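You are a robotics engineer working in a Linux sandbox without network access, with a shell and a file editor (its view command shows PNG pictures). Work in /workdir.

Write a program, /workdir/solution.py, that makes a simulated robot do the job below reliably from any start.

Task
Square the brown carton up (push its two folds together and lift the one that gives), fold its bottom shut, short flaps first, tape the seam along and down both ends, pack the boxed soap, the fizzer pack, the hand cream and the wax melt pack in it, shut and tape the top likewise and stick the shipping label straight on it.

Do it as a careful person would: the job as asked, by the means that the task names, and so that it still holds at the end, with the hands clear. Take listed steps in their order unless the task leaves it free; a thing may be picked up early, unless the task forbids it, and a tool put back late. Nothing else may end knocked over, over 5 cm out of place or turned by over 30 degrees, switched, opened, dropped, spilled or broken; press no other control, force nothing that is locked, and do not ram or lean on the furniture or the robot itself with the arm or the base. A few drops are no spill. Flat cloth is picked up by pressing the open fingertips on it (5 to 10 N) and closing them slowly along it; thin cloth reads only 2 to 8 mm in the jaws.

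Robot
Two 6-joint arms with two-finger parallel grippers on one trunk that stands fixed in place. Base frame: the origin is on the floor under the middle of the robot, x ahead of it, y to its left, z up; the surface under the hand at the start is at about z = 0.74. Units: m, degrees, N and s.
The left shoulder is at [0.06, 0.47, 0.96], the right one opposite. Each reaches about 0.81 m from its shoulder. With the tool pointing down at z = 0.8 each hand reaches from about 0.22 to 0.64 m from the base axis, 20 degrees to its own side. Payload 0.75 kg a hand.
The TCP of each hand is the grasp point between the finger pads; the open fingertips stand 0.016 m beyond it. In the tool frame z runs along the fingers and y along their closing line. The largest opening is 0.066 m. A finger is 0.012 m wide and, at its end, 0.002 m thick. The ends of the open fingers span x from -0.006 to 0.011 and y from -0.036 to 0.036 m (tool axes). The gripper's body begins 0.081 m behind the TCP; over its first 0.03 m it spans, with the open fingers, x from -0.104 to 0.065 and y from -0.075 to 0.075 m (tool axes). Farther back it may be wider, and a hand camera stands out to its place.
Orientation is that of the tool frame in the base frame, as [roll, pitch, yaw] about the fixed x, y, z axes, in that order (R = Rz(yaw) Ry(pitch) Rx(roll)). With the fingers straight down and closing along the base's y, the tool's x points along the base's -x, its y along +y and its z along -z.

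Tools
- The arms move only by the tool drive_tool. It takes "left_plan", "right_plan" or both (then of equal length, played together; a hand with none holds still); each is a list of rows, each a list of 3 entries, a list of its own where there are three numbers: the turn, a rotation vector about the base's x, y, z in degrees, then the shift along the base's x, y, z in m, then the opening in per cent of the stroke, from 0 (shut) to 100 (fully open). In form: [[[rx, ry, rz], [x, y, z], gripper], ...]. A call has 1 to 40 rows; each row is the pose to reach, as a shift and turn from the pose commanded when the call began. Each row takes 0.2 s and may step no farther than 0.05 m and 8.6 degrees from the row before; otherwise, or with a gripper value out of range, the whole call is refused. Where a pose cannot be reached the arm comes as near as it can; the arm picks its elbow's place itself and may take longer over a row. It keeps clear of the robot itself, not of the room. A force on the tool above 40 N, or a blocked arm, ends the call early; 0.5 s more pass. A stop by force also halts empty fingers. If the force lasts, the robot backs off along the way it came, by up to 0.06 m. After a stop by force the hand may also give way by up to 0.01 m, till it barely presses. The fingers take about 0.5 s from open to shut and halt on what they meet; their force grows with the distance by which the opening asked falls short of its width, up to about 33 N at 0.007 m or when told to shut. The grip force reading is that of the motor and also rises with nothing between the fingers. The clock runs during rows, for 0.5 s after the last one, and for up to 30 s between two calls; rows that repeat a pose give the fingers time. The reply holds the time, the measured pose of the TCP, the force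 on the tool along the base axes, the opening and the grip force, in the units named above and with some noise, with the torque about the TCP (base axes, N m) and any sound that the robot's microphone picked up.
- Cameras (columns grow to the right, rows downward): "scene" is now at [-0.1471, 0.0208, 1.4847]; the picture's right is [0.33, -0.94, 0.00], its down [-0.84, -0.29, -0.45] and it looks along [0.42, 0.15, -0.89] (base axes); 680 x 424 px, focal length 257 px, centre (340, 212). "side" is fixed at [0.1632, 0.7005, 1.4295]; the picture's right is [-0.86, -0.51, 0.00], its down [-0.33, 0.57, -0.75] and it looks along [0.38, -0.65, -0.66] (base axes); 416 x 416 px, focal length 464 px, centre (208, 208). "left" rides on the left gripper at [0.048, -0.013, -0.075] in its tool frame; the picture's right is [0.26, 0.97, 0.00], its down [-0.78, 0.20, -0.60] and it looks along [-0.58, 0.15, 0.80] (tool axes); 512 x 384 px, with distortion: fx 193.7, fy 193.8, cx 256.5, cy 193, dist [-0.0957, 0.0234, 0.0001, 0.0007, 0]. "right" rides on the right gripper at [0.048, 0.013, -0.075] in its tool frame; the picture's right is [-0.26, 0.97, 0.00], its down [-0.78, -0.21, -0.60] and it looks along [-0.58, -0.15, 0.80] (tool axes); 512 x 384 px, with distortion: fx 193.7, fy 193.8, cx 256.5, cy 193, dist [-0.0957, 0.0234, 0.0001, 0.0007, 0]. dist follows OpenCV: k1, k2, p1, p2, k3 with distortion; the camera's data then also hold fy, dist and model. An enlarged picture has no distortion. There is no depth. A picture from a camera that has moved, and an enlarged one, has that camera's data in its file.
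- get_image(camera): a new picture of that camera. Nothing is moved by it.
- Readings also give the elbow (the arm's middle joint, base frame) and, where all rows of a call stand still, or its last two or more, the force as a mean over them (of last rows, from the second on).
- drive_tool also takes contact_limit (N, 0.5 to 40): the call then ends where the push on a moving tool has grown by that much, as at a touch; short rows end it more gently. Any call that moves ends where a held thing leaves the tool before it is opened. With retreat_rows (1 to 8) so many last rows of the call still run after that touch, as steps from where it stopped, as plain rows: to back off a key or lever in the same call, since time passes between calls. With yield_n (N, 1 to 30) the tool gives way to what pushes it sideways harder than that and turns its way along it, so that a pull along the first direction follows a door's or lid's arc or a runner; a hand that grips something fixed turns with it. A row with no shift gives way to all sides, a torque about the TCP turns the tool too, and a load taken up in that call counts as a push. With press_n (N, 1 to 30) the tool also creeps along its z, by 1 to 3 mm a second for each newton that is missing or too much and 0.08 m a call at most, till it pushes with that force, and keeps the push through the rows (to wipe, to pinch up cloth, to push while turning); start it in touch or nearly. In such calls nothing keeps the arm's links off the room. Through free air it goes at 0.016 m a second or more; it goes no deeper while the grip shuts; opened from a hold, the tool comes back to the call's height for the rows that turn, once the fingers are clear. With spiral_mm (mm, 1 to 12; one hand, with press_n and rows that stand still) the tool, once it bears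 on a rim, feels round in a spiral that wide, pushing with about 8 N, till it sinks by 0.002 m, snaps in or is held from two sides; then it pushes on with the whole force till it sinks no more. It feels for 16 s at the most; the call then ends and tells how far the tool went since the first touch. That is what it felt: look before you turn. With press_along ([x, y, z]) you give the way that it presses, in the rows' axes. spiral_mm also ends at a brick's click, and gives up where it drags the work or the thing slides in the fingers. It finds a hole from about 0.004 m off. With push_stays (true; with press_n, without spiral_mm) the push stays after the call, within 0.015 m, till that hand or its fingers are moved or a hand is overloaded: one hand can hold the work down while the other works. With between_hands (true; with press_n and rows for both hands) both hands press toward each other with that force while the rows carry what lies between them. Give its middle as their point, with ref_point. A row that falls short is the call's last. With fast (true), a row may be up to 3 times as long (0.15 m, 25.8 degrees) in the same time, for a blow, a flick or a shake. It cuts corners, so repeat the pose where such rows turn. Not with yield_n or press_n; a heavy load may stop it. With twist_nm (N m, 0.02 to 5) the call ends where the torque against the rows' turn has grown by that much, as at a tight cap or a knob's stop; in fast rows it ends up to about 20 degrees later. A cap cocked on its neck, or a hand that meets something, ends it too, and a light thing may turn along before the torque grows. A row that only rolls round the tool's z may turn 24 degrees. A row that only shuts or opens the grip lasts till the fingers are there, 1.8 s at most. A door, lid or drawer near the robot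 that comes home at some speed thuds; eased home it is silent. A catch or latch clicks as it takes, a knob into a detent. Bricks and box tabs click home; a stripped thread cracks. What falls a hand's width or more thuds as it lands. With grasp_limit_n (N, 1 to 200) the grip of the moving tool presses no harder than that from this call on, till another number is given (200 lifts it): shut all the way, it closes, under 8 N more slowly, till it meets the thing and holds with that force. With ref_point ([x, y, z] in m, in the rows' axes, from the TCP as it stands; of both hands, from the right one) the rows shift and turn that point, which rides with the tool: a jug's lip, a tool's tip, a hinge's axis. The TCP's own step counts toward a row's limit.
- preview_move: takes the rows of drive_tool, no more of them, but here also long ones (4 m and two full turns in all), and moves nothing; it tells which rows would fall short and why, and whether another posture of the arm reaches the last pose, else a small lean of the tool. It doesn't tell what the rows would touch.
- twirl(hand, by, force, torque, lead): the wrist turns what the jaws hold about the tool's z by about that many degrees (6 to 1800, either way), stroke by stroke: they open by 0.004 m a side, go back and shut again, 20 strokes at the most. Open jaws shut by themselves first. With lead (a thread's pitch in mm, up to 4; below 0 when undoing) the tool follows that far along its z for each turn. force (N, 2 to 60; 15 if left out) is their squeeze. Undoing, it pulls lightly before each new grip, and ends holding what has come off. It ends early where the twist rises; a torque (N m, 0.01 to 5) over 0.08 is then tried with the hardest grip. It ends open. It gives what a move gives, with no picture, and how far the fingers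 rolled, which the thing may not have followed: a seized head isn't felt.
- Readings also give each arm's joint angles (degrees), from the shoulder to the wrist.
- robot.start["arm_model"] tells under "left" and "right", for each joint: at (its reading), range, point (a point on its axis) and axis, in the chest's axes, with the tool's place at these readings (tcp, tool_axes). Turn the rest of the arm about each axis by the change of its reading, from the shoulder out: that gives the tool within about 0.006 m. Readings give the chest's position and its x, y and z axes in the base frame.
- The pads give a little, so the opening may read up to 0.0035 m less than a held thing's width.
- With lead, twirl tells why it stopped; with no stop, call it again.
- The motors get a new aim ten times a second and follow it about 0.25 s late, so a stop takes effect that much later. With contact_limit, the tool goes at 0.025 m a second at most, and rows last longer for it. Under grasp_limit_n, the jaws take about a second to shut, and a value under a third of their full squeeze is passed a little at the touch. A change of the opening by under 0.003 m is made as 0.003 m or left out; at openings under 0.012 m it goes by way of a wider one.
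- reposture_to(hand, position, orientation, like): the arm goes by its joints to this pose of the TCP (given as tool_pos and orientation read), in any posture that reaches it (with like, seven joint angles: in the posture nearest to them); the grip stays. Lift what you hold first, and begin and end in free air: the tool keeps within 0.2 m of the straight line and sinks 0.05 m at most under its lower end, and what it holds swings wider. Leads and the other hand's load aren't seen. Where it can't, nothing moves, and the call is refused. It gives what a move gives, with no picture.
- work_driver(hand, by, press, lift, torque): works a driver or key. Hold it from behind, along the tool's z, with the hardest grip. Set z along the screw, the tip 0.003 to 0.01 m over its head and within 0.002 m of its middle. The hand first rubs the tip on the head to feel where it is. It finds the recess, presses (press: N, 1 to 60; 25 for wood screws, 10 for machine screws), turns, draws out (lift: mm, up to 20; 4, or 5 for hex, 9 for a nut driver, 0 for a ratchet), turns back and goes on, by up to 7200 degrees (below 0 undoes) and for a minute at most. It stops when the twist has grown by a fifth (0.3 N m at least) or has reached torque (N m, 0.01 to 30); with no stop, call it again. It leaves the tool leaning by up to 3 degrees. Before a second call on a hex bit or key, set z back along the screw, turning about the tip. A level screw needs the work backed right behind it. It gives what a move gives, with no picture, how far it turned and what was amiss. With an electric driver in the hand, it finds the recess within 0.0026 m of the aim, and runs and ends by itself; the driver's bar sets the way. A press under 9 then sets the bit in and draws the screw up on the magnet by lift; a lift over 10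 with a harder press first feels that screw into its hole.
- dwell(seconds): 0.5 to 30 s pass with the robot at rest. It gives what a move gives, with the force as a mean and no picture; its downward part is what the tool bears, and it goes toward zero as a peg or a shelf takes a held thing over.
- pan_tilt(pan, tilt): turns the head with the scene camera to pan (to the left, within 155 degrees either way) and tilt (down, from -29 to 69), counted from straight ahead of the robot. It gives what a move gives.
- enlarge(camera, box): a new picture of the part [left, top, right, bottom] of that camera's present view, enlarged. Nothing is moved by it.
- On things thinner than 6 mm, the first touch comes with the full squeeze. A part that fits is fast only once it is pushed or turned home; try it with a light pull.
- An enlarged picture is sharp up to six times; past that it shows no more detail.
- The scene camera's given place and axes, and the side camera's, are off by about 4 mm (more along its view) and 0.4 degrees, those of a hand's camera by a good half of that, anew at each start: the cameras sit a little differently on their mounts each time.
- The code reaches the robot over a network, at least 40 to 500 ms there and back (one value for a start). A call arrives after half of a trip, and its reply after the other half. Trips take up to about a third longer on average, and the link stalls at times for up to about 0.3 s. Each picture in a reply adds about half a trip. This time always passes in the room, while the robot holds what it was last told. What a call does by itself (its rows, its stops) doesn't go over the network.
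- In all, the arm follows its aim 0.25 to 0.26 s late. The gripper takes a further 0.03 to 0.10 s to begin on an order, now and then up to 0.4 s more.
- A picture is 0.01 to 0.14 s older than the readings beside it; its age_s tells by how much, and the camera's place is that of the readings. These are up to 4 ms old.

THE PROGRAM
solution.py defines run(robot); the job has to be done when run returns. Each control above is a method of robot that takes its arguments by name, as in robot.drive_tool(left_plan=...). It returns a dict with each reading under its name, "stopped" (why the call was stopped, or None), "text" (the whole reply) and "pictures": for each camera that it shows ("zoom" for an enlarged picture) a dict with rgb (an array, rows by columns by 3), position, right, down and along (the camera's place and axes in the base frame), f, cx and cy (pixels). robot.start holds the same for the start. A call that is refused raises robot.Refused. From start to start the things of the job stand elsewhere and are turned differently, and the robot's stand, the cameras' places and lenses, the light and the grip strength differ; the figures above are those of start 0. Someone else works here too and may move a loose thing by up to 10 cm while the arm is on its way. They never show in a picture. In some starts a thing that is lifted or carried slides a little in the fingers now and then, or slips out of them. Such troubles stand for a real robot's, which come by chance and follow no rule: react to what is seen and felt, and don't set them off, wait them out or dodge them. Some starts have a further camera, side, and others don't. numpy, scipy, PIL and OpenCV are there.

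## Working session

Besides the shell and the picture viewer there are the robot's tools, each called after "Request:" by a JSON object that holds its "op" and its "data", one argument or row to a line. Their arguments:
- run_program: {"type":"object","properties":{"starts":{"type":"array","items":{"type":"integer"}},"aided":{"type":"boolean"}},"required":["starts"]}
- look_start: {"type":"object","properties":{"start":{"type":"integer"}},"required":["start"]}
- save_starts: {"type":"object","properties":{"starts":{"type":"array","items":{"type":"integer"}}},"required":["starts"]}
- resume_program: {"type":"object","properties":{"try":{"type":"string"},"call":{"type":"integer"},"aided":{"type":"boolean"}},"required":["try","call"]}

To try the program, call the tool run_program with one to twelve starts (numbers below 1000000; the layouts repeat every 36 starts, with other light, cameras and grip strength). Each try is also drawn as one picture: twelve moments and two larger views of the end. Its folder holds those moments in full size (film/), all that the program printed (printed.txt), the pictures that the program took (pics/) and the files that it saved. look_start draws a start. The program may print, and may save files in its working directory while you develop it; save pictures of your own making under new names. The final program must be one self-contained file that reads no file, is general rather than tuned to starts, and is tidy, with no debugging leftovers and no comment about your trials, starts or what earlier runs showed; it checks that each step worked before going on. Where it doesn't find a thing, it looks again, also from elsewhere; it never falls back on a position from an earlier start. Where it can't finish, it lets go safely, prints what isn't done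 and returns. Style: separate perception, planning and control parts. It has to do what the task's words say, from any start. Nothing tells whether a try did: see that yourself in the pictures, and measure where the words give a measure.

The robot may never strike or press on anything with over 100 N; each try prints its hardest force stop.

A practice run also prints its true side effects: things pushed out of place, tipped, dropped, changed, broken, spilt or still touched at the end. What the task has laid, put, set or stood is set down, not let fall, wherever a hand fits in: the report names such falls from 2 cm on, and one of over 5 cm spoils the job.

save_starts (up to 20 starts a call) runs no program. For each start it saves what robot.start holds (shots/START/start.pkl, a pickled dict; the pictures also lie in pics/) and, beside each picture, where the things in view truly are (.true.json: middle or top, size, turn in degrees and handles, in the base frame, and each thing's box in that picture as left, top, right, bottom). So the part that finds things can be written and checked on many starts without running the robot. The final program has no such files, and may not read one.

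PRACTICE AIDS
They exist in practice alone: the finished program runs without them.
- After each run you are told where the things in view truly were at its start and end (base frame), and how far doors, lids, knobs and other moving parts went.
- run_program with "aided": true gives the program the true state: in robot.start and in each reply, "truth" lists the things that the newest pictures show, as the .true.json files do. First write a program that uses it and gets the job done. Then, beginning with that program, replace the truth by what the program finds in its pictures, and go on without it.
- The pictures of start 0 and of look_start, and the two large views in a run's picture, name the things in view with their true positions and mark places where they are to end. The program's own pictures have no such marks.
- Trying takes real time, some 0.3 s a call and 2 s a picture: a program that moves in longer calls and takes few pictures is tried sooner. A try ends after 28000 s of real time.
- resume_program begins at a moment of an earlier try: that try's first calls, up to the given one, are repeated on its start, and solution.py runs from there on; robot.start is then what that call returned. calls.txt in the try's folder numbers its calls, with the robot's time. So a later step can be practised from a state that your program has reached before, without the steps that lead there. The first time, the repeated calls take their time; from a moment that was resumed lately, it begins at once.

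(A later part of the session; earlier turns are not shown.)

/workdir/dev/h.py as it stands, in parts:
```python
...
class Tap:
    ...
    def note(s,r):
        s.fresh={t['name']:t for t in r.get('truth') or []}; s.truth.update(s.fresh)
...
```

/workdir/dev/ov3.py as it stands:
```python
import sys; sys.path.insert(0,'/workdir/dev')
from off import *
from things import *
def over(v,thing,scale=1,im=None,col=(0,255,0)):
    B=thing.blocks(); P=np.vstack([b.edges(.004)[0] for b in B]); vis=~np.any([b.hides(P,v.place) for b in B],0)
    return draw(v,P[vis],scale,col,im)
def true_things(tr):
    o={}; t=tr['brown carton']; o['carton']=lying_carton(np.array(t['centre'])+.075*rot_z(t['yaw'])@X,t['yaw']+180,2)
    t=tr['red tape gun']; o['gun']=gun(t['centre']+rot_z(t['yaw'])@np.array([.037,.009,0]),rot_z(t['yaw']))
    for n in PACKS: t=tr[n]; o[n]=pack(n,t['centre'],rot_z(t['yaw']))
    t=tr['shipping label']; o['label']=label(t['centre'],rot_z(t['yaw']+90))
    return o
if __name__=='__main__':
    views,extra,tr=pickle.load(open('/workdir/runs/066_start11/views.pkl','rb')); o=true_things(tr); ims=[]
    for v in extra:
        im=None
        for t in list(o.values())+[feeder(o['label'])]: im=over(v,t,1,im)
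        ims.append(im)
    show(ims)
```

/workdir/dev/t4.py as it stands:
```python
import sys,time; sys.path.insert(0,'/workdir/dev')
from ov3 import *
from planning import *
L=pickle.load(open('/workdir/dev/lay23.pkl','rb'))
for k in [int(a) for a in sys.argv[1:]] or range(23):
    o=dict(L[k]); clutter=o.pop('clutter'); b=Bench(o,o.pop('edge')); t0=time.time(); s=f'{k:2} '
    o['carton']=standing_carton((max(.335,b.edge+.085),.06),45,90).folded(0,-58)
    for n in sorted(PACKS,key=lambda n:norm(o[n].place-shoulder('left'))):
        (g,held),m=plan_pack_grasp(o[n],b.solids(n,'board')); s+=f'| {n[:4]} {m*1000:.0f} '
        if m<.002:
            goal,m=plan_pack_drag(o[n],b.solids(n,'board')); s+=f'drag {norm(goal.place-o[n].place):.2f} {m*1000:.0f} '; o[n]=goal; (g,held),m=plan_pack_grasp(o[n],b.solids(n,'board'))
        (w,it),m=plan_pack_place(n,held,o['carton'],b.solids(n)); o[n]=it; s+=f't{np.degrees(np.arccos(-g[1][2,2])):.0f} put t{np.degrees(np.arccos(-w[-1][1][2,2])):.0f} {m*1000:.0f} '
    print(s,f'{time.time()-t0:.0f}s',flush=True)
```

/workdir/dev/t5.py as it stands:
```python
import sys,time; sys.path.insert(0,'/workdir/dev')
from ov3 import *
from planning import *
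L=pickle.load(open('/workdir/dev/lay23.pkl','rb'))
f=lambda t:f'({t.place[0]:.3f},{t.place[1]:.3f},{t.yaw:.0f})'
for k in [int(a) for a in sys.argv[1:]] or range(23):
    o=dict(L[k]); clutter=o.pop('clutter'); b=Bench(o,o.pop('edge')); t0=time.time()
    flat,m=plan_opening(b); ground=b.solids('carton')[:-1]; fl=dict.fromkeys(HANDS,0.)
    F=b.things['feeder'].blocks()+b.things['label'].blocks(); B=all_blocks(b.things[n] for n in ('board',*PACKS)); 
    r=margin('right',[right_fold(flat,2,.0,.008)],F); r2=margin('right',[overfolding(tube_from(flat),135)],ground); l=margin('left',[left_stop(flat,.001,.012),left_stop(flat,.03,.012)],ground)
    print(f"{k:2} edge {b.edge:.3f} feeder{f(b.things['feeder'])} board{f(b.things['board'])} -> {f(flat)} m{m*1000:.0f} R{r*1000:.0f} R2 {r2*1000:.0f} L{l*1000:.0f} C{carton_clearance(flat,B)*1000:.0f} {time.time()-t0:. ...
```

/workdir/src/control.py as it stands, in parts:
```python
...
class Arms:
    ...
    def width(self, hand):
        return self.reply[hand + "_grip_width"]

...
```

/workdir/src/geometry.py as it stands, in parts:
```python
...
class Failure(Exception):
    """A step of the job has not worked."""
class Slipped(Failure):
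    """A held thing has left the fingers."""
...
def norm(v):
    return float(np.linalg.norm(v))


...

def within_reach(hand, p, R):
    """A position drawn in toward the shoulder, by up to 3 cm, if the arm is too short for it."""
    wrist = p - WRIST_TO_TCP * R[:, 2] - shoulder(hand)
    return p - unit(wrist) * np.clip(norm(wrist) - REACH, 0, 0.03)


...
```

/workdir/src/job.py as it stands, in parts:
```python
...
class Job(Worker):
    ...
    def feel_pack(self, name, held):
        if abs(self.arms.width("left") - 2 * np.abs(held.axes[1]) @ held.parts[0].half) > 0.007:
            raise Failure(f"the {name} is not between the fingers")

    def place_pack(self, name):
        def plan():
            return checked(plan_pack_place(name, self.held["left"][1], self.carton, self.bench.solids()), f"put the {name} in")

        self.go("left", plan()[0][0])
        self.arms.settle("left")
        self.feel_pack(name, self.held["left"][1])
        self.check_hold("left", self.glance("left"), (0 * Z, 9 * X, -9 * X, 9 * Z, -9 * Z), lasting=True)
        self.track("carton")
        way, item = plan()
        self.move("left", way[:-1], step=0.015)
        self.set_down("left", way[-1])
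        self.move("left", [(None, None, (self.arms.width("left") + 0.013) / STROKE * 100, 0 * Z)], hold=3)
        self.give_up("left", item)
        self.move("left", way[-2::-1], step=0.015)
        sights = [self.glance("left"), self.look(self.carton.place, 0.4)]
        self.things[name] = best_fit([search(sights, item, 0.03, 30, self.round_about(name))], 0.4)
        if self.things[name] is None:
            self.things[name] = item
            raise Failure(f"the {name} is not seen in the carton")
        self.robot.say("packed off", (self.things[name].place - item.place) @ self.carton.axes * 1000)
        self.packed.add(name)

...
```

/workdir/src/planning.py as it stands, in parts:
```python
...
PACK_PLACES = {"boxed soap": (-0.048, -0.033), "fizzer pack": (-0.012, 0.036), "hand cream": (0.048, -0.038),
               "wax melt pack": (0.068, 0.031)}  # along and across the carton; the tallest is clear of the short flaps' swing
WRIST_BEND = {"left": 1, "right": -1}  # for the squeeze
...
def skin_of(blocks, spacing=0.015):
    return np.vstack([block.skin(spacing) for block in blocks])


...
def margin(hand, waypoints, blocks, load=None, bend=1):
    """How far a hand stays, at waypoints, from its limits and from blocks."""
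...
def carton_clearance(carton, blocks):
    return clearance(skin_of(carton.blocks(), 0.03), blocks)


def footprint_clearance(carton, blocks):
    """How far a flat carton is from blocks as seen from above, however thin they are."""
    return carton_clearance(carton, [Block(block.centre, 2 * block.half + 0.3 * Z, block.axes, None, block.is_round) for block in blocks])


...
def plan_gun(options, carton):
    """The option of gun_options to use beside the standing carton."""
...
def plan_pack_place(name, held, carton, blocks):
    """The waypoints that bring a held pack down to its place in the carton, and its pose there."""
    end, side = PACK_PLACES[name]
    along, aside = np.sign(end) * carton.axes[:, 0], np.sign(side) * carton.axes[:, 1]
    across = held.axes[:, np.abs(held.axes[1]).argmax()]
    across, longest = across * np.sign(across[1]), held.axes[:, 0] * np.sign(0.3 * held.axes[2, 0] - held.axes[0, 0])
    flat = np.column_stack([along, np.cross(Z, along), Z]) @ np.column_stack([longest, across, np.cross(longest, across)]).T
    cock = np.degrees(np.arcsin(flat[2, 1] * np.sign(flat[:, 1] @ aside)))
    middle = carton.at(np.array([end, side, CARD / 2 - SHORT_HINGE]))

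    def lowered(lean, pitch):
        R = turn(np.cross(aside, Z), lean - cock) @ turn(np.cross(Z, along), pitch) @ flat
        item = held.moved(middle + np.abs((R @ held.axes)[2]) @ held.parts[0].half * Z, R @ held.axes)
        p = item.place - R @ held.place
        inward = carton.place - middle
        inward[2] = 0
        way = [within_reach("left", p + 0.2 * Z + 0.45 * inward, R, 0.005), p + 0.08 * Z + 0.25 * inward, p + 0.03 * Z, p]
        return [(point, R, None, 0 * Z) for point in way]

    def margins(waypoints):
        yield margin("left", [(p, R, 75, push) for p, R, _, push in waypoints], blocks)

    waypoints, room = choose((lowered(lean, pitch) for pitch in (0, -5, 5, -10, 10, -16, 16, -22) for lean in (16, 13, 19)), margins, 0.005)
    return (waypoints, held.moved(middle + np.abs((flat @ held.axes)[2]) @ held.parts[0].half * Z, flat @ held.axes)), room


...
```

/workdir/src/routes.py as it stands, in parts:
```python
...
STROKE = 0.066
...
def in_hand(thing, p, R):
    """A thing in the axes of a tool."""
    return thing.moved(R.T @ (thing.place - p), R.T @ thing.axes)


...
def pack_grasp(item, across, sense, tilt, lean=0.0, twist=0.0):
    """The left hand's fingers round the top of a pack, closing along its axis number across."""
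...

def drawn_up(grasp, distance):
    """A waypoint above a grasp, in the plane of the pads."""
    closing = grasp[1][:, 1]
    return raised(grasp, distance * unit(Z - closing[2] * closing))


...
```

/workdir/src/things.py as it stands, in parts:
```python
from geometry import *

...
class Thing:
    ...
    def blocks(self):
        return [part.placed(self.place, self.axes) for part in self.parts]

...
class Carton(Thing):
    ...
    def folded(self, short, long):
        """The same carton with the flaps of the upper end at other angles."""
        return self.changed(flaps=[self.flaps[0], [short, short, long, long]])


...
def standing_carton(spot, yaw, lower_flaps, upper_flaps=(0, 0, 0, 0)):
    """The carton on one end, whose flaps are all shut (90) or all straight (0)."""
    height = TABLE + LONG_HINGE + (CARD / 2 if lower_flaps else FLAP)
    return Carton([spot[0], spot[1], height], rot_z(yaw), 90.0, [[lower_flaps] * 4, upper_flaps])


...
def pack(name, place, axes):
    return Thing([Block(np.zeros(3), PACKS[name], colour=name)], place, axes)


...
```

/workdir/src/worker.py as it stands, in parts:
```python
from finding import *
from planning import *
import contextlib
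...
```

```bash
cd /workdir && dev/p <<'E'
sub('geometry','def within_reach(hand, p, R):','def within_reach(hand, p, R, spare=0.0):')
sub('geometry','np.clip(norm(wrist) - REACH, 0, 0.03)','np.clip(norm(wrist) + spare - REACH, 0, 0.03)')
sub('/workdir/dev/t4.py','m<.002','m<.003')
sub('/workdir/dev/t4.py',"standing_carton((max(.335,b.edge+.085),.06),45,90)","standing_carton((max(.335,b.edge+.085)+.03*(k%2),.06-.06*(k%2)),45+5*(k%2),90)")
sub('/workdir/dev/t5.py','C{carton_clearance(flat,B)','C{footprint_clearance(flat,B)')
E
python dev/t5.py > /tmp/t5.txt 2>&1 & python dev/t4.py 2>&1 | sed 's/ put//g'; wait; cut -c1-4,60- /tmp/t5.txt
```

```text
 0 | boxe 8 t25 t29 6 | fizz 10 t25 t29 5 | hand 10 t25 t31 4 | wax  7 t25 t34 5  1s
 1 | fizz 10 t25 t29 5 | wax  7 t25 t24 0 | boxe 8 t25 t29 4 | hand 5 t25 t35 4  1s
 2 | wax  7 t25 t34 5 | fizz 6 t14 t20 8 | hand 10 t25 t35 4 | boxe 7 t26 t29 4  1s
 3 | wax  7 t25 t24 0 | hand 10 t25 t35 4 | fizz 6 t14 t20 8 | boxe 5 t29 t29 4  1s
 4 | hand 10 t25 t31 5 | wax  7 t25 t34 5 | fizz 10 t25 t29 5 | boxe 8 t25 t29 4  1s
 5 | hand 10 t25 t31 5 | boxe 8 t25 t29 6 | wax  7 t25 t24 0 | fizz 10 t25 t29 5  0s
 6 | hand 6 t26 t31 5 | boxe 8 t25 t29 6 | wax  6 t12 t32 5 | fizz 10 t25 t29 5  0s
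 7 | wax  7 t25 t24 0 | hand 10 t25 t35 4 | fizz 10 t25 t29 5 | boxe 8 t25 t29 4  1s
 8 | fizz 10 t25 t29 5 | wax  7 t25 t34 5 | boxe 7 t26 t29 4 | hand 10 t35 t31 6  1s
 9 | boxe 5 t29 t29 6 | fizz 6 t29 t29 5 | hand -74 drag 0.08 6 t19 t29 5 | wax  -66 drag 0.11 6 t26 t16 -55  2s
10 | hand 10 t25 t31 5 | boxe 8 t25 t29 6 | wax  7 t25 t34 5 | fizz 10 t35 t29 7  0s
11 | wax  7 t25 t24 0 | fizz 10 t12 t20 8 | hand 10 t25 t35 4 | boxe 7 t36 t34 5  1s
12 | hand 6 t26 t31 5 | boxe 8 t25 t29 6 | wax  6 t14 t32 5 | fizz 10 t25 t29 5  0s
13 | boxe 8 t12 t27 7 | hand 5 t25 t31 5 | fizz 10 t25 t29 5 | wax  7 t12 t16 -1  0s
14 | wax  7 t25 t34 5 | hand 10 t25 t35 4 | fizz 7 t14 t20 8 | boxe 5 t14 t27 6  1s
15 | boxe 8 t25 t29 6 | fizz 10 t25 t29 5 | hand 8 t14 t29 5 | wax  4 t29 t24 0  0s
16 | hand 5 t12 t29 5 | boxe 8 t25 t29 6 | wax  7 t25 t34 5 | fizz 10 t25 t29 5  1s
17 | boxe 8 t25 t29 6 | fizz 10 t25 t29 5 | hand 10 t25 t31 4 | wax  7 t25 t24 0  0s
18 | wax  7 t25 t34 5 | hand 10 t25 t35 4 | fizz 5 t29 t29 5 | boxe 3 t38 t34 5  1s
19 | fizz 5 t25 t29 5 | wax  7 t25 t24 0 | boxe 8 t12 t27 6 | hand 10 t25 t35 4  1s
20 | fizz 10 t25 t29 5 | wax  7 t12 t32 5 | boxe 8 t25 t29 4 | hand 10 t25 t35 4  1s
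21 | boxe 8 t25 t29 6 | hand 6 t12 t29 5 | fizz 10 t25 t29 5 | wax  7 t12 t16 -1  0s
22 | boxe 3 drag 0.06 7 t36 t34 6 | hand 5 t25 t31 5 | fizz 6 t14 t20 8 | wax  7 t25 t34 5  4s
 0 e) -> (0.330,0.050,97) m6 R10 R2 45 L30 C6 6s
 1 e -> (0.330,0.088,90) m-2 R-2 R2 47 L27 C-8 5s
 2 e-> (0.330,0.088,90) m13 R13 R2 47 L38 C92 0s
 3 e-> (0.330,-0.017,90) m12 R12 R2 54 L30 C60 0s
 4 e -> (0.330,0.043,97) m13 R13 R2 46 L29 C17 0s
 5 e> (0.330,-0.017,83) m7 R11 R2 47 L25 C8 7s
 6 e-> (0.330,0.080,90) m10 R10 R2 47 L33 C2 5s
 7 e -> (0.330,0.140,97) m10 R10 R2 42 L38 C9 5s
 8 e> (0.342,0.073,83) m-6 R-0 R2 47 L-7 C59 5s
 9 e-> (0.336,0.103,83) m13 R23 R2 49 L29 C100 1s
10 e-> (0.342,-0.017,90) m13 R13 R2 57 L32 C58 0s
11 e9) -> (0.330,0.050,90) m13 R13 R2 47 L30 C60 1s
12 e -> (0.330,0.020,90) m12 R12 R2 47 L34 C25 0s
13 e5) -> (0.345,0.103,83) m13 R15 R2 47 L38 C80 1s
14 e-> (0.330,-0.017,90) m12 R12 R2 54 L30 C33 0s
15 e-> (0.330,-0.017,90) m12 R12 R2 54 L30 C59 0s
16 e -> (0.330,-0.017,90) m12 R12 R2 54 L30 C53 0s
17 e -> (0.330,0.065,90) m22 R48 R2 47 L38 C18 0s
18 e-> (0.330,0.035,90) m13 R13 R2 47 L35 C69 0s
19 e -> (0.330,-0.025,97) m7 R7 R2 61 L8 C23 6s
20 e -> (0.345,0.005,97) m13 R13 R2 48 L25 C12 1s
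21 e -> (0.330,0.125,90) m13 R13 R2 47 L38 C44 1s
22 e -> (0.330,-0.032,97) m5 R5 R2 59 L17 C6 6s
```

```bash
cd /workdir && dev/p <<'E'
sub('planning','''        yield margin("left", [(p, R, 75, push) for p, R, _, push in waypoints], blocks)
''','''        yield margin("left", [(p, R, releasing(held), push) for p, R, _, push in waypoints], blocks)
''')
sub('planning','for lean in (16, 13, 19)), margins, 0.005)','for lean in (16, 13, 19, 10)), margins, 0.004)')
sub('planning','"wax melt pack": (0.068, 0.031)','"wax melt pack": (0.068, 0.024)')
sub('routes','''def drawn_up(''','''def gripped_width(held):
    return 2 * np.abs(held.axes[1]) @ held.parts[0].half


def releasing(held):
    """The opening that lets a held pack go."""
    return min(100, (2 * held.parts[0].half[np.abs(held.axes[1]).argmax()] + 0.012) / STROKE * 100)


def drawn_up(''')
sub('job','''2 * np.abs(held.axes[1]) @ held.parts[0].half) > 0.007:''','''gripped_width(held)) > 0.009:''')
sub('job','''(self.arms.width("left") + 0.013) / STROKE * 100''','''min(100, (self.arms.width("left") + 0.012) / STROKE * 100)''')
import importlib,planning,routes; importlib.reload(routes); importlib.reload(planning)
from planning import *
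for name in PACKS:
    it=pack(name,np.zeros(3),np.eye(3)); held=in_hand(it,*pack_grasp(it,1,1,25)[:2])
    o=''
    for spot,yaw in (((.335,.06),45),((.35,.03),50),((.368,.03),50),((.365,0),50),((.38,0),50),((.38,-.03),50),((.335,-.06),50)):
        c=standing_carton(spot,yaw,90).folded(0,-58); (w,_),m=plan_pack_place(name,held,c,c.blocks()+[ROBOT_PLATE]); o+=f' {m*1000:4.0f}'
    print(name[:5],o)
E
grep -h "plan stand" runs/08[2-7]*/dev.log runs/090*/dev.log | grep "fl\[0" | cut -c1-70 | awk 'NR%1==0' | sort | uniq | tail -22
```

```text
boxed     2    2    2    2    2    2    2
fizze     5    5    5    5    5   -1    1
hand      6    6    6    6    6    6    4
wax m     3    3    3    1    1  -71  -74
[100]   plan stand the carton up 11 (0.335,0.000,0.866 y45.0) sh90 fl[
[101]   plan stand the carton up 10 (0.361,0.045,0.866 y45.0) sh90 fl[
[102]   plan stand the carton up 10 (0.361,0.045,0.866 y45.0) sh90 fl[
[104]   plan stand the carton up 10 (0.363,0.045,0.866 y45.0) sh90 fl[
[106]   plan stand the carton up 10 (0.361,0.045,0.866 y45.0) sh90 fl[
[114]   plan stand the carton up 13 (0.335,0.060,0.866 y45.0) sh90 fl[
[140]   plan stand the carton up 13 (0.365,0.030,0.866 y45.0) sh90 fl[
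[180]   plan stand the carton up 13 (0.335,0.030,0.866 y45.0) sh90 fl[
[206]   plan stand the carton up 13 (0.335,0.030,0.866 y45.0) sh90 fl[
[216]   plan stand the carton up 11 (0.335,0.060,0.793 y45.0) sh90 fl[
[218]   plan stand the carton up 14 (0.335,0.045,0.793 y45.0) sh90 fl[
[221]   plan stand the carton up 11 (0.335,0.060,0.793 y45.0) sh90 fl[
[232]   plan stand the carton up 14 (0.335,0.060,0.793 y45.0) sh90 fl[
[247]   plan stand the carton up 13 (0.335,0.030,0.866 y45.0) sh90 fl[
[255]   plan stand the carton up 18 (0.365,0.030,0.793 y45.0) sh90 fl[
[270]   plan stand the carton up 16 (0.335,0.060,0.793 y45.0) sh90 fl[
[278]   plan stand the carton up 13 (0.335,0.030,0.866 y45.0) sh90 fl[
[295]   plan stand the carton up 11 (0.361,0.030,0.793 y45.0) sh90 fl[
[330]   plan stand the carton up 8 (0.361,0.030,0.793 y45.0) sh90 fl[0
[96]   plan stand the carton up 13 (0.335,0.060,0.866 y45.0) sh90 fl[0
[97]   plan stand the carton up 11 (0.335,0.015,0.866 y45.0) sh90 fl[0
[98]   plan stand the carton up 13 (0.335,0.030,0.866 y45.0) sh90 fl[0
```

```bash
cd /workdir && dev/p <<'E'
sub('planning','''        yield plan_gun(guns, carton)[1]
''','''        yield plan_gun(guns, carton)[1]
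        if shut:
            yield plan_pack_place(FARTHEST_IN, pack_held, carton, [])[1] + 0.01
''')
sub('planning','''    load = skin_of(held.blocks(), 0.025)

    def margins(carton):''','''    load, item = skin_of(held.blocks(), 0.025), pack(FARTHEST_IN, np.zeros(3), np.eye(3))
    pack_held = in_hand(item, *pack_grasp(item, 1, 1, 25)[:2])

    def margins(carton):''')
sub('planning','WRIST_BEND =','FARTHEST_IN = "wax melt pack"  # whose place takes the longest reach\nWRIST_BEND =')
E
W=120 dev/l 090_start9 138 215 | grep -v -E "roller|track carton"; dev/q 090_start9 158 166 | cut -c1-90
```

```text
[140] track gun 0 (0.713,-0.038,0.769 y-84.3) | true 
[140] plan take the tape gun 13 
[140] plan push the tape gun -2 
[145] track gun 0 (0.713,-0.038,0.769 y-84.3) | true [ 0.707 -0.038 0.769] y-85.0 t0
[148] track gun 17 (0.719,-0.079,0.769 y-81.4) | true [ 0.713 -0.079 0.769] y-82.0 t0
[148] plan push the tape gun 1 
[151] track gun 1 (0.719,-0.079,0.769 y-81.4) | true [ 0.713 -0.079 0.769] y-82.0 t0
[154] track gun 19 (0.726,-0.120,0.769 y-77.3) | true [ 0.719 -0.119 0.769] y-78.0 t0
[154] plan push the tape gun -6 
[157] track gun 0 (0.726,-0.120,0.769 y-77.3) | true [ 0.719 -0.119 0.769] y-78.0 t0
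[160] track gun 21 (0.736,-0.157,0.769 y-71.6) | true [ 0.729 -0.158 0.769] y-73.0 t0
[161] plan drag the tape gun -2 
[165] track gun 0 (0.737,-0.157,0.769 y-71.6) | true [ 0.729 -0.158 0.769] y-73.0 t0
[167] TROUBLE Traceback (most recent call last):
[175] track gun 15 (0.730,-0.166,0.769 y-73.7) | true 
[176] track gun 0 (0.730,-0.166,0.769 y-73.7) | true 
[176] plan take the tape gun 4 
[176] plan drag the tape gun 5 
[181] track gun 0 (0.730,-0.166,0.769 y-73.7) | true [ 0.723 -0.165 0.769] y-75.0 t0
[184] drive_tool ['stopped in row 24 (right hand): the held thing left the tool; the commanded pose is now the measured 
[184] TROUBLE Traceback (most recent call last):
[194] seek gun (0.654,-0.064,0.769 y-74.0) | true 
[194] track gun 127 (0.654,-0.064,0.769 y-74.0) | true 
[195] track gun 0 (0.654,-0.064,0.769 y-74.1) | true 
[195] plan take the tape gun 5 
[195] plan drag the tape gun 10 
[198] track gun 1 (0.655,-0.064,0.769 y-74.4) | true [ 0.648 -0.064 0.769] y-75.0 t0
[206] track gun 5 (0.631,-0.024,0.769 y-73.6) | true [ 0.626 -0.024 0.769] y-74.0 t0
[207] plan take the tape gun 4 
[207] plan drag the tape gun 10 
[210] track gun 0 (0.631,-0.024,0.769 y-73.6) | true [ 0.626 -0.024 0.769] y-74.0 t0
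[158] L p[654.3,30.6,792.8] lag[3.2,7.7,-11.6] [1,-3,0] F[-9,7,3] |  babf=53 batf=1 lebf=8
[159] L p[654.3,50.5,831.8] lag[0.5,-0.5,-0.6] [0,0,0] F[9,-5,-3] |  babf=53 batf=1 lebf=8
[161] L p[344.2,599.2,1094.6] lag[0.3,3.4,-0.1] [0,0,0] F[4,1,2] | 
[162] R p[728.2,-161.0,844.0] lag[3.1,-0.2,-2.1] [0,0,0] F[-8,-4,2] |  babf=53 batf=1 lew=
[163] R p[733.0,-162.5,842.1] lag[-1.7,1.3,-0.2] [0,0,0] F[-9,-2,2] |  babf=53 batf=1 lew=
[166] R p[736.3,-161.7,814.4] lag[-4.5,0.5,-2.5] [0,0,-4] F[-7,-2,8] |  babf=53 batf=1 lew
```

```bash
cd /workdir && dev/p <<'E'
sub('job','''raise Failure("the tape gun's knob is not between''','''raise Slipped("the tape gun's knob is not between''')
note('- run 090: flat carton can lie UNDER the robot plate (flap hits it when lifted); left stop now ON the table, right height closed loop (meet_folds); pack grasp checks the pack itself; dev/q = short trace')
E
```

```text
(no output)
```

Request:
{"op": "run_program", "data": {
  "starts": [7,8,19],
  "aided": true
}}

```text
start 7: the program ran to its end; ended at 1546 s after 504 calls; force stops 0; side effects: none; picture: runs/091_start7/film.png
truly, at the start (base frame, m): brown carton middle [0.262, 0.183, 0.742], turned -69.0 degrees; boxed soap middle [0.562, 0.334, 0.763], turned 104.0 degrees; brown carton inside top [0.22, 0.167, 0.818], turned -69.0 degrees; fizzer pack middle [0.536, 0.435, 0.767], turned 104.0 degrees; hand cream middle [0.482, 0.316, 0.764], turned 104.0 degrees; wax melt pack middle [0.458, 0.418, 0.761], turned 104.0 degrees; shipping label middle [0.358, -0.165, 0.815], turned -85.0 degrees; brown carton back wall middle [0.317, 0.044, 0.751], turned to 178.0 degrees (shut 90.0, open 0.0); brown carton back bottom flap middle [0.234, 0.012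, 0.751], turned to 0.0 degrees (shut 90.0, open 0.0); brown carton back top flap middle [0.399, 0.076, 0.751], turned to 0.0 degrees (shut 90.0, open 0.0); label feeder middle [0.384, -0.163, 0.777], turned -85.0 degrees; brown carton front bottom flap middle [0.179, 0.151, 0.742], turned to 0.0 degrees (shut 90.0, open 0.0); brown carton left bottom flap middle [0.17, 0.185, 0.748], turned to 0.0 degrees (shut 90.0, open 0.0); brown carton left wall middle [0.249, 0.216, 0.748], turned to 2.0 degrees (shut 90.0, open 0.0); brown carton front top flap middle [0.345, 0.216, 0.742], turned to 0.0 degrees (shut 90.0, open 0.0); pink rosette middle [0.438, 0.574, 0.786], turned -90.0 degrees
truly, at the end (base frame, m): brown carton middle [0.384, 0.01, 0.792], turned -132.0 degrees; boxed soap middle [0.323, 0.009, 0.762], turned 49.0 degrees; brown carton inside top [0.327, 0.062, 0.748], turned -132.0 degrees; fizzer pack middle [0.287, 0.088, 0.765], turned -134.0 degrees; hand cream middle [0.389, 0.074, 0.763], turned -132.0 degrees; wax melt pack middle [0.353, 0.135, 0.76], turned 48.0 degrees; shipping label middle [0.357, 0.026, 0.845], turned -46.0 degrees; pink rosette middle [0.438, 0.574, 0.786], turned -90.0 degrees; greeting card pick middle [0.578, 0.572, 0.805], turned -90.0 degrees; hat box price card middle [0.512, 0.57, 0.783], turned -90.0 degrees; green foam riser middle [0.518, 0.677, 0.777], turned -90.0 degrees; trimmings board middle [0.548, 0.635, 0.759], turned -90.0 degrees; red soap rose middle [0.649, 0.567, 0.789], turned -90.0 degrees; pink soap rose middle [0.651, 0.635, 0.789], turned -90.0 degrees; pink soap rose middle [0.651, 0.702, 0.789], turned -90.0 degrees
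truly, parts that move: brown carton back wall turns from 90 (shut) to 0 (open) degrees: 178 at the start, 45 to 178 on the way, 88.3 at the end; brown carton back bottom flap turns from 90 (shut) to 0 (open) degrees: 0 at the start, -6.3 to 90.3 on the way, 90 at the end; brown carton back top flap turns from 90 (shut) to 0 (open) degrees: 0 at the start, -97.4 to 90.3 on the way, 90.3 at the end; brown carton front bottom flap turns from 90 (shut) to 0 (open) degrees: 0 at the start, 0 to 90.3 on the way, 90 at the end; brown carton left bottom flap turns from 90 (shut) to 0 (open) degrees: 0 at the start, 0 to 146.3 on the way, 89.7 at the end; brown carton left wall turns from 90 (shut) to 0 (open) degrees: 2 at the start, 2 to 135 on the way, 91.7 at the end; brown carton front top flap turns from 90 (shut) to 0 (open) degrees: 0 at the start, -110.4 to 90.3 on the way, 90.3 at the end; brown carton left top flap turns from 90 (shut) to 0 (open) degrees: 0 at the start, 0 to 141.5 on the way, 90 at the end
Trying to pack the four things: a move ended early: stopped in row 6 (left hand): the held thing left the tool; the commanded pose is now the measured one.
done 504

start 8: the program ran to its end; ended at 532 s after 204 calls; force stops 10, the hardest at 43 N; side effects: none; picture: runs/091_start8/film.png
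truly, at the start (base frame, m): brown carton middle [0.403, 0.165, 0.742], turned -90.0 degrees; boxed soap middle [0.698, 0.306, 0.763], turned -177.0 degrees; brown carton inside top [0.358, 0.165, 0.818], turned -90.0 degrees; fizzer pack middle [0.594, 0.3, 0.767], turned -177.0 degrees; hand cream middle [0.7, 0.224, 0.764], turned -177.0 degrees; wax melt pack middle [0.595, 0.22, 0.761], turned -177.0 degrees; shipping label middle [0.383, -0.175, 0.815], turned -90.0 degrees; brown carton back bottom flap middle [0.314, 0.015, 0.751], turned to 0.0 degrees (shut 90.0, open 0.0); brown carton back wall middle [0.403, 0.015, 0.751], turned to 178.0 degrees (shut 90.0, open 0.0); label feeder middle [0.409, -0.175, 0.777], turned -90.0 degrees; brown carton left bottom flap middle [0.318, 0.2, 0.748], turned to 0.0 degrees (shut 90.0, open 0.0); brown carton front bottom flap middle [0.314, 0.165, 0.742], turned to 0.0 degrees (shut 90.0, open 0.0); brown carton back top flap middle [0.492, 0.015, 0.751], turned to 0.0 degrees (shut 90.0, open 0.0); brown carton left wall middle [0.403, 0.2, 0.748], turned to 2.0 degrees (shut 90.0, open 0.0); brown carton left top flap middle [0.488, 0.2, 0.748], turned to 0.0 degrees (shut 90.0, open 0.0); brown carton front top flap middle [0.492, 0.165, 0.742], turned to 0.0 degrees (shut 90.0, open 0.0)
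truly, at the end (base frame, m): brown carton middle [0.377, 0.148, 0.742], turned -96.0 degrees; boxed soap middle [0.698, 0.306, 0.763], turned -177.0 degrees; brown carton inside top [0.332, 0.152, 0.818], turned -96.0 degrees; fizzer pack middle [0.594, 0.3, 0.767], turned -177.0 degrees; hand cream middle [0.7, 0.224, 0.764], turned -177.0 degrees; wax melt pack middle [0.595, 0.22, 0.761], turned -177.0 degrees; shipping label middle [0.38, -0.18, 0.815], turned -90.0 degrees; pink rosette middle [0.538, 0.574, 0.786], turned -90.0 degrees; hat box price card middle [0.612, 0.57, 0.783], turned -90.0 degrees; greeting card pick middle [0.678, 0.572, 0.805], turned -90.0 degrees; green foam riser middle [0.618, 0.677, 0.777], turned -90.0 degrees
truly, parts that move: brown carton back bottom flap turns from 90 (shut) to 0 (open) degrees: 0 at the start, 0 to 0 on the way, 0 at the end; brown carton back wall turns from 90 (shut) to 0 (open) degrees: 178 at the start, 178 to 178 on the way, 178 at the end; brown carton left bottom flap turns from 90 (shut) to 0 (open) degrees: 0 at the start, 0 to 0 on the way, 0 at the end; brown carton front bottom flap turns from 90 (shut) to 0 (open) degrees: 0 at the start, 0 to 0.1 on the way, 0.1 at the end; brown carton back top flap turns from 90 (shut) to 0 (open) degrees: 0 at the start, 0 to 0 on the way, 0 at the end; brown carton left wall turns from 90 (shut) to 0 (open) degrees: 2 at the start, 2 to 2.1 on the way, 2 at the end; brown carton left top flap turns from 90 (shut) to 0 (open) degrees: 0 at the start, 0 to 0 on the way, 0 at the end; brown carton front top flap turns from 90 (shut) to 0 (open) degrees: 0 at the start, 0 to 0 on the way, 0 at the end
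Trying to square the carton up: a hand meets something above the table.
Trying to square the carton up: a move ended early: stopped in row 3 (right hand): the force on the tool passed its limit at 40 N (the readings are from after the stop); the commanded pose is now the measured one.
Trying to square the carton up: a move ended early: stopped in row 3 (left hand): the force on the tool passed its limit at 40 N (the readings are from after the stop); the commanded pose is now the measured one.
Trying to square the carton up: a move ended early: stopped in row 3 (right hand): the force on the tool passed its limit at 40 N (the readings are from after the stop); the commanded pose is now the measured one.
FAILED 1 square the carton up call 204

start 19: the program ran to its end; ended at 1434 s after 450 calls; force stops 0; side effects: none; picture: runs/091_start19/film.png
truly, at the start (base frame, m): brown carton middle [0.307, 0.012, 0.742], turned -74.0 degrees; boxed soap middle [0.488, 0.3, 0.763], turned 168.0 degrees; brown carton inside top [0.264, 0.0, 0.818], turned -74.0 degrees; fizzer pack middle [0.387, 0.322, 0.767], turned 168.0 degrees; hand cream middle [0.469, 0.221, 0.764], turned 168.0 degrees; wax melt pack middle [0.367, 0.245, 0.761], turned 168.0 degrees; shipping label middle [0.36, -0.326, 0.815], turned -82.0 degrees; order board middle [0.429, 0.272, 0.744], turned 168.0 degrees; brown carton back wall middle [0.347, -0.133, 0.751], turned to 178.0 degrees (shut 90.0, open 0.0); pink rosette middle [0.438, 0.424, 0.786], turned -90.0 degrees; brown carton left top flap middle [0.379, 0.068, 0.748], turned to 0.0 degrees (shut 90.0, open 0.0); brown carton back top flap middle [0.433, -0.109, 0.751], turned to 0.0 degrees (shut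 90.0, open 0.0); brown carton left wall middle [0.297, 0.045, 0.748], turned to 2.0 degrees (shut 90.0, open 0.0); brown carton front top flap middle [0.392, 0.035, 0.742], turned to 0.0 degrees (shut 90.0, open 0.0); brown carton back bottom flap middle [0.261, -0.157, 0.751], turned to 0.0 degrees (shut 90.0, open 0.0); brown carton front bottom flap middle [0.221, -0.012, 0.742], turned to 0.0 degrees (shut 90.0, open 0.0)
truly, at the end (base frame, m): brown carton middle [0.388, 0.009, 0.792], turned -132.0 degrees; boxed soap middle [0.328, 0.005, 0.762], turned 50.0 degrees; brown carton inside top [0.33, 0.06, 0.748], turned -132.0 degrees; fizzer pack middle [0.292, 0.082, 0.765], turned -127.0 degrees; hand cream middle [0.393, 0.07, 0.763], turned 49.0 degrees; wax melt pack middle [0.351, 0.132, 0.76], turned 52.0 degrees; shipping label middle [0.358, 0.037, 0.845], turned -42.0 degrees; pink rosette middle [0.438, 0.424, 0.786], turned -90.0 degrees; green foam riser middle [0.518, 0.527, 0.777], turned -90.0 degrees; greeting card pick middle [0.578, 0.422, 0.805], turned -90.0 degrees; hat box price card middle [0.512, 0.42, 0.783], turned -90.0 degrees; pink hat box middle [0.536, 0.73, 0.781], turned -90.0 degrees; pink soap rose middle [0.651, 0.552, 0.789], turned -90.0 degrees; trimmings board middle [0.548, 0.485, 0.759], turned -90.0 degrees; label feeder middle [0.386, -0.322, 0.777], turned -82.0 degrees; pink soap rose middle [0.45, 0.908, 0.789], turned -90.0 degrees
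truly, parts that move: brown carton back wall turns from 90 (shut) to 0 (open) degrees: 178 at the start, 45 to 178 on the way, 88.5 at the end; brown carton left top flap turns from 90 (shut) to 0 (open) degrees: 0 at the start, 0 to 141.4 on the way, 90 at the end; brown carton back top flap turns from 90 (shut) to 0 (open) degrees: 0 at the start, -97.4 to 90.3 on the way, 90.2 at the end; brown carton left wall turns from 90 (shut) to 0 (open) degrees: 2 at the start, 2 to 135 on the way, 91.5 at the end; brown carton front top flap turns from 90 (shut) to 0 (open) degrees: 0 at the start, -111.6 to 90.3 on the way, 90.3 at the end; brown carton back bottom flap turns from 90 (shut) to 0 (open) degrees: 0 at the start, -6.3 to 90.3 on the way, 90 at the end; brown carton front bottom flap turns from 90 (shut) to 0 (open) degrees: 0 at the start, -0.1 to 90.3 on the way, 90 at the end; brown carton left bottom flap turns from 90 (shut) to 0 (open) degrees: 0 at the start, 0 to 145.5 on the way, 89.7 at the end
done 450
```

```bash
cd /workdir; W=125 dev/l 091_start8 53 204 | grep -v -E "TROUBLE" | head -44; dev/q 091_start8 66 74
```

```text
[53] == 1 square the carton up
[53] plan square the carton up -6 (0.346,0.065,0.746 y83.0) sh2 fl[0, 0, 0, 0]
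[56] track carton 2 (0.397,0.090,0.746 y89.8) sh2 fl[0, 0, 0, 0] | true [0.403, 0.165, 0.742] y-90.0 t0 lew=2
[61] track carton 27 (0.363,0.072,0.746 y87.2) sh2 fl[0, 0, 0, 0] | true [0.373, 0.147, 0.742] y-93.0 t0 lew=2
[64] track carton 0 (0.363,0.072,0.746 y87.2) sh2 fl[0, 0, 0, 0] | true [0.373, 0.147, 0.742] y-93.0 t0 lew=2
[69] track carton 27 (0.363,0.072,0.746 y87.2) sh2 fl[0, 0, 0, 0] | true [0.373, 0.147, 0.742] y-93.0 t0 lew=2
[72] track carton 0 (0.363,0.071,0.746 y87.2) sh2 fl[0, 0, 0, 0] | true [0.373, 0.147, 0.742] y-93.0 t0 lew=2
[77] track carton 26 (0.362,0.071,0.746 y87.3) sh2 fl[0, 0, 0, 0] | true [0.372, 0.147, 0.742] y-93.0 t0 lew=2
[81] drive_tool ['stopped in row 2 (right hand): the force on the tool passed its limit at 41 N (the readings are from after 
[82] track carton 1 (0.362,0.072,0.746 y87.3) sh2 fl[0, 0, 0, 0] | true [0.372, 0.147, 0.742] y-93.0 t0 lew=2
[84] drive_tool ['stopped in row 4 (right hand): the force on the tool passed its limit at 43 N (the readings are from after 
[88] drive_tool ['stopped in row 3 (right hand): the force on the tool passed its limit at 41 N (the readings are from after 
[96] seek carton (0.363,0.071,0.747 y87.3) sh3 fl[0, 0, 0, 0] | true [0.372, 0.147, 0.742] y-93.0 t0
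[96] plan square the carton up -8 (0.346,0.073,0.746 y83.0) sh2 fl[0, 0, 0, 0]
[100] track carton 0 (0.363,0.071,0.747 y87.3) sh3 fl[0, 0, 0, 0] | true [0.372, 0.147, 0.742] y-93.0 t0 lew=2
[105] track carton 14 (0.353,0.073,0.746 y86.7) sh2 fl[0, 0, 0, 0] | true [0.364, 0.148, 0.742] y-93.0 t0 lew=2
[108] track carton 0 (0.353,0.073,0.746 y86.7) sh2 fl[0, 0, 0, 0] | true [0.364, 0.148, 0.742] y-93.0 t0 lew=2
[113] track carton 14 (0.353,0.073,0.746 y86.6) sh2 fl[0, 0, 0, 0] | true [0.364, 0.148, 0.742] y-93.0 t0 lew=2
[116] track carton 0 (0.353,0.073,0.746 y86.6) sh2 fl[0, 0, 0, 0] | true [0.364, 0.148, 0.742] y-93.0 t0 lew=2
[121] track carton 14 (0.353,0.073,0.746 y86.4) sh2 fl[0, 0, 0, 0] | true [0.364, 0.148, 0.742] y-93.0 t0 lew=2
[125] drive_tool ['stopped in row 4 (right hand): the force on the tool passed its limit at 42 N (the readings are from after
[126] track carton 3 (0.355,0.074,0.746 y86.6) sh2 fl[0, 0, 0, 0] | true [0.364, 0.148, 0.742] y-93.0 t0 lew=2
[128] drive_tool ['stopped in row 4 (right hand): the force on the tool passed its limit at 43 N (the readings are from after
[130] drive_tool ['stopped in row 3 (right hand): the force on the tool passed its limit at 40 N (the readings are from after
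[139] seek carton (0.355,0.073,0.746 y86.5) sh2 fl[0, 0, 0, 0] | true [0.364, 0.148, 0.742] y-93.0 t0
[139] plan square the carton up -10 (0.346,0.073,0.746 y76.0) sh2 fl[0, 0, 0, 0]
[143] track carton 2 (0.353,0.073,0.746 y86.5) sh2 fl[0, 0, 0, 0] | true [0.364, 0.148, 0.742] y-93.0 t0 lew=2
[148] track carton 28 (0.355,0.074,0.746 y85.6) sh2 fl[0, 0, 0, 0] | true [0.367, 0.149, 0.742] y-94.0 t0 lew=2
[151] track carton 0 (0.355,0.074,0.746 y85.6) sh2 fl[0, 0, 0, 0] | true [0.367, 0.149, 0.742] y-94.0 t0 lew=2
[154] drive_tool ['stopped in row 3 (left hand): the force on the tool passed its limit at 40 N (the readings are from after 
[163] seek carton (0.360,0.072,0.749 y84.4) sh4 fl[0, 0, 0, 0] | true [0.375, 0.148, 0.742] y-95.0 t0
[163] plan square the carton up -15 (0.346,0.073,0.746 y76.0) sh2 fl[0, 0, 0, 0]
[166] track carton 0 (0.360,0.072,0.749 y84.4) sh4 fl[0, 0, 0, 0] | true [0.375, 0.148, 0.742] y-95.0 t0 lew=2
[171] track carton 32 (0.362,0.073,0.746 y83.9) sh2 fl[0, 0, 0, 0] | true [0.377, 0.148, 0.742] y-96.0 t0 lew=2
[174] track carton 0 (0.362,0.073,0.746 y83.9) sh2 fl[0, 0, 0, 0] | true [0.377, 0.148, 0.742] y-96.0 t0 lew=2
[179] track carton 32 (0.362,0.073,0.746 y83.7) sh2 fl[0, 0, 0, 0] | true [0.377, 0.148, 0.742] y-96.0 t0 lew=2
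[182] track carton 0 (0.362,0.073,0.746 y83.7) sh2 fl[0, 0, 0, 0] | true [0.377, 0.148, 0.742] y-96.0 t0 lew=2
[187] track carton 32 (0.362,0.073,0.746 y83.9) sh2 fl[0, 0, 0, 0] | true [0.377, 0.148, 0.742] y-96.0 t0 lew=2
[191] drive_tool ['stopped in row 3 (right hand): the force on the tool passed its limit at 40 N (the readings are from after
[192] track carton 0 (0.362,0.073,0.746 y83.9) sh2 fl[0, 0, 0, 0] | true [0.377, 0.148, 0.742] y-96.0 t0 lew=2
[194] drive_tool ['stopped in row 4 (right hand): the force on the tool passed its limit at 42 N (the readings are from after
[196] drive_tool ['stopped in row 3 (right hand): the force on the tool passed its limit at 40 N (the readings are from after
[204] FAILED
[66] L p[367.4,208.3,766.1] lag[-3.1,-7.0,-1.9] [-1,0,-4] F[-6,10,19] R p[352.7,6.4,770.6] lag[-8.6,1.1,-5.0] [-1,0,-4] F[6,5,3] |  lew=2
[67] L p[367.4,207.9,766.0] lag[-7.9,-15.6,-1.8] [-1,0,-4] F[-5,16,22] R p[342.9,4.0,770.6] lag[-12.7,3.1,-5.1] [-1,0,-4] F[7,3,4] |  lew=2
[68] L p[362.9,201.9,809.4] lag[-0.4,-2.6,-0.2] [0,0,0] F[-1,1,-3] R p[340.3,2.7,808.1] lag[-1.5,3.2,2.5] [0,0,0] F[0,0,-3] |  lew=2
[70] L p[368.7,207.1,804.6] lag[0.7,-0.1,-0.4] [0,0,0] F[0,-1,1] |  lew=2
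[71] R p[359.3,11.1,806.3] lag[0.6,1.3,-0.8] [0,0,0] F[-4,-5,2] |  lew=2
[73] L p[369.1,208.0,773.7] lag[0.4,-1.6,0.4] [0,0,0] F[1,-1,1] R p[359.8,10.5,775.7] lag[0.1,1.4,-0.2] [0,0,0] F[-1,1,2] |  lew=2
[74] L p[367.5,208.7,766.1] lag[-3.3,-7.5,-1.9] [-1,0,-4] F[-5,10,18] R p[352.0,5.9,770.7] lag[-8.0,1.5,-5.2] [-1,0,-4] F[5,4,4] |  lew=2
```

```bash
cd /workdir && dev/s 091_start7; dev/s 091_start19; grep -h short runs/091*/dev.log | tr '\n' ' ' | sed -E 's/short (-?0\.[0-9]{4})[0-9e-]*/\1/g'; python dev/v.py 091_start8 46
```

```text
## 091_start7 504 calls
[299] drive_tool ['stopped in row 6 (left hand): the held thing left the tool; the commanded pose is now the measured one']
--
geometry.Slipped: a move ended early: stopped in row 6 (left hand): the held thing left the tool; the commanded pose is now the me
--
[315] track fizzer pack 137 (0.499,0.345,0.767 y-96.2) | true [0.496 0.346 0.767] y83.0 t0
--
[330] hold fizzer pack 21
--
[504] track label 21 (0.361,0.026,0.846 y43.8) | true [0.357 0.026 0.845] y-46.0 t0
## 091_start19 450 calls
[257] hold fizzer pack 20
--
[283] hold wax melt pack 22
--
[284] plan put the wax melt pack in -2 
--
[319] plan put the hand cream in -1 
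--
[325] plan put the hand cream in -2 
[80] 0.0009 [78] -0.0020 [80] -0.0005 
```

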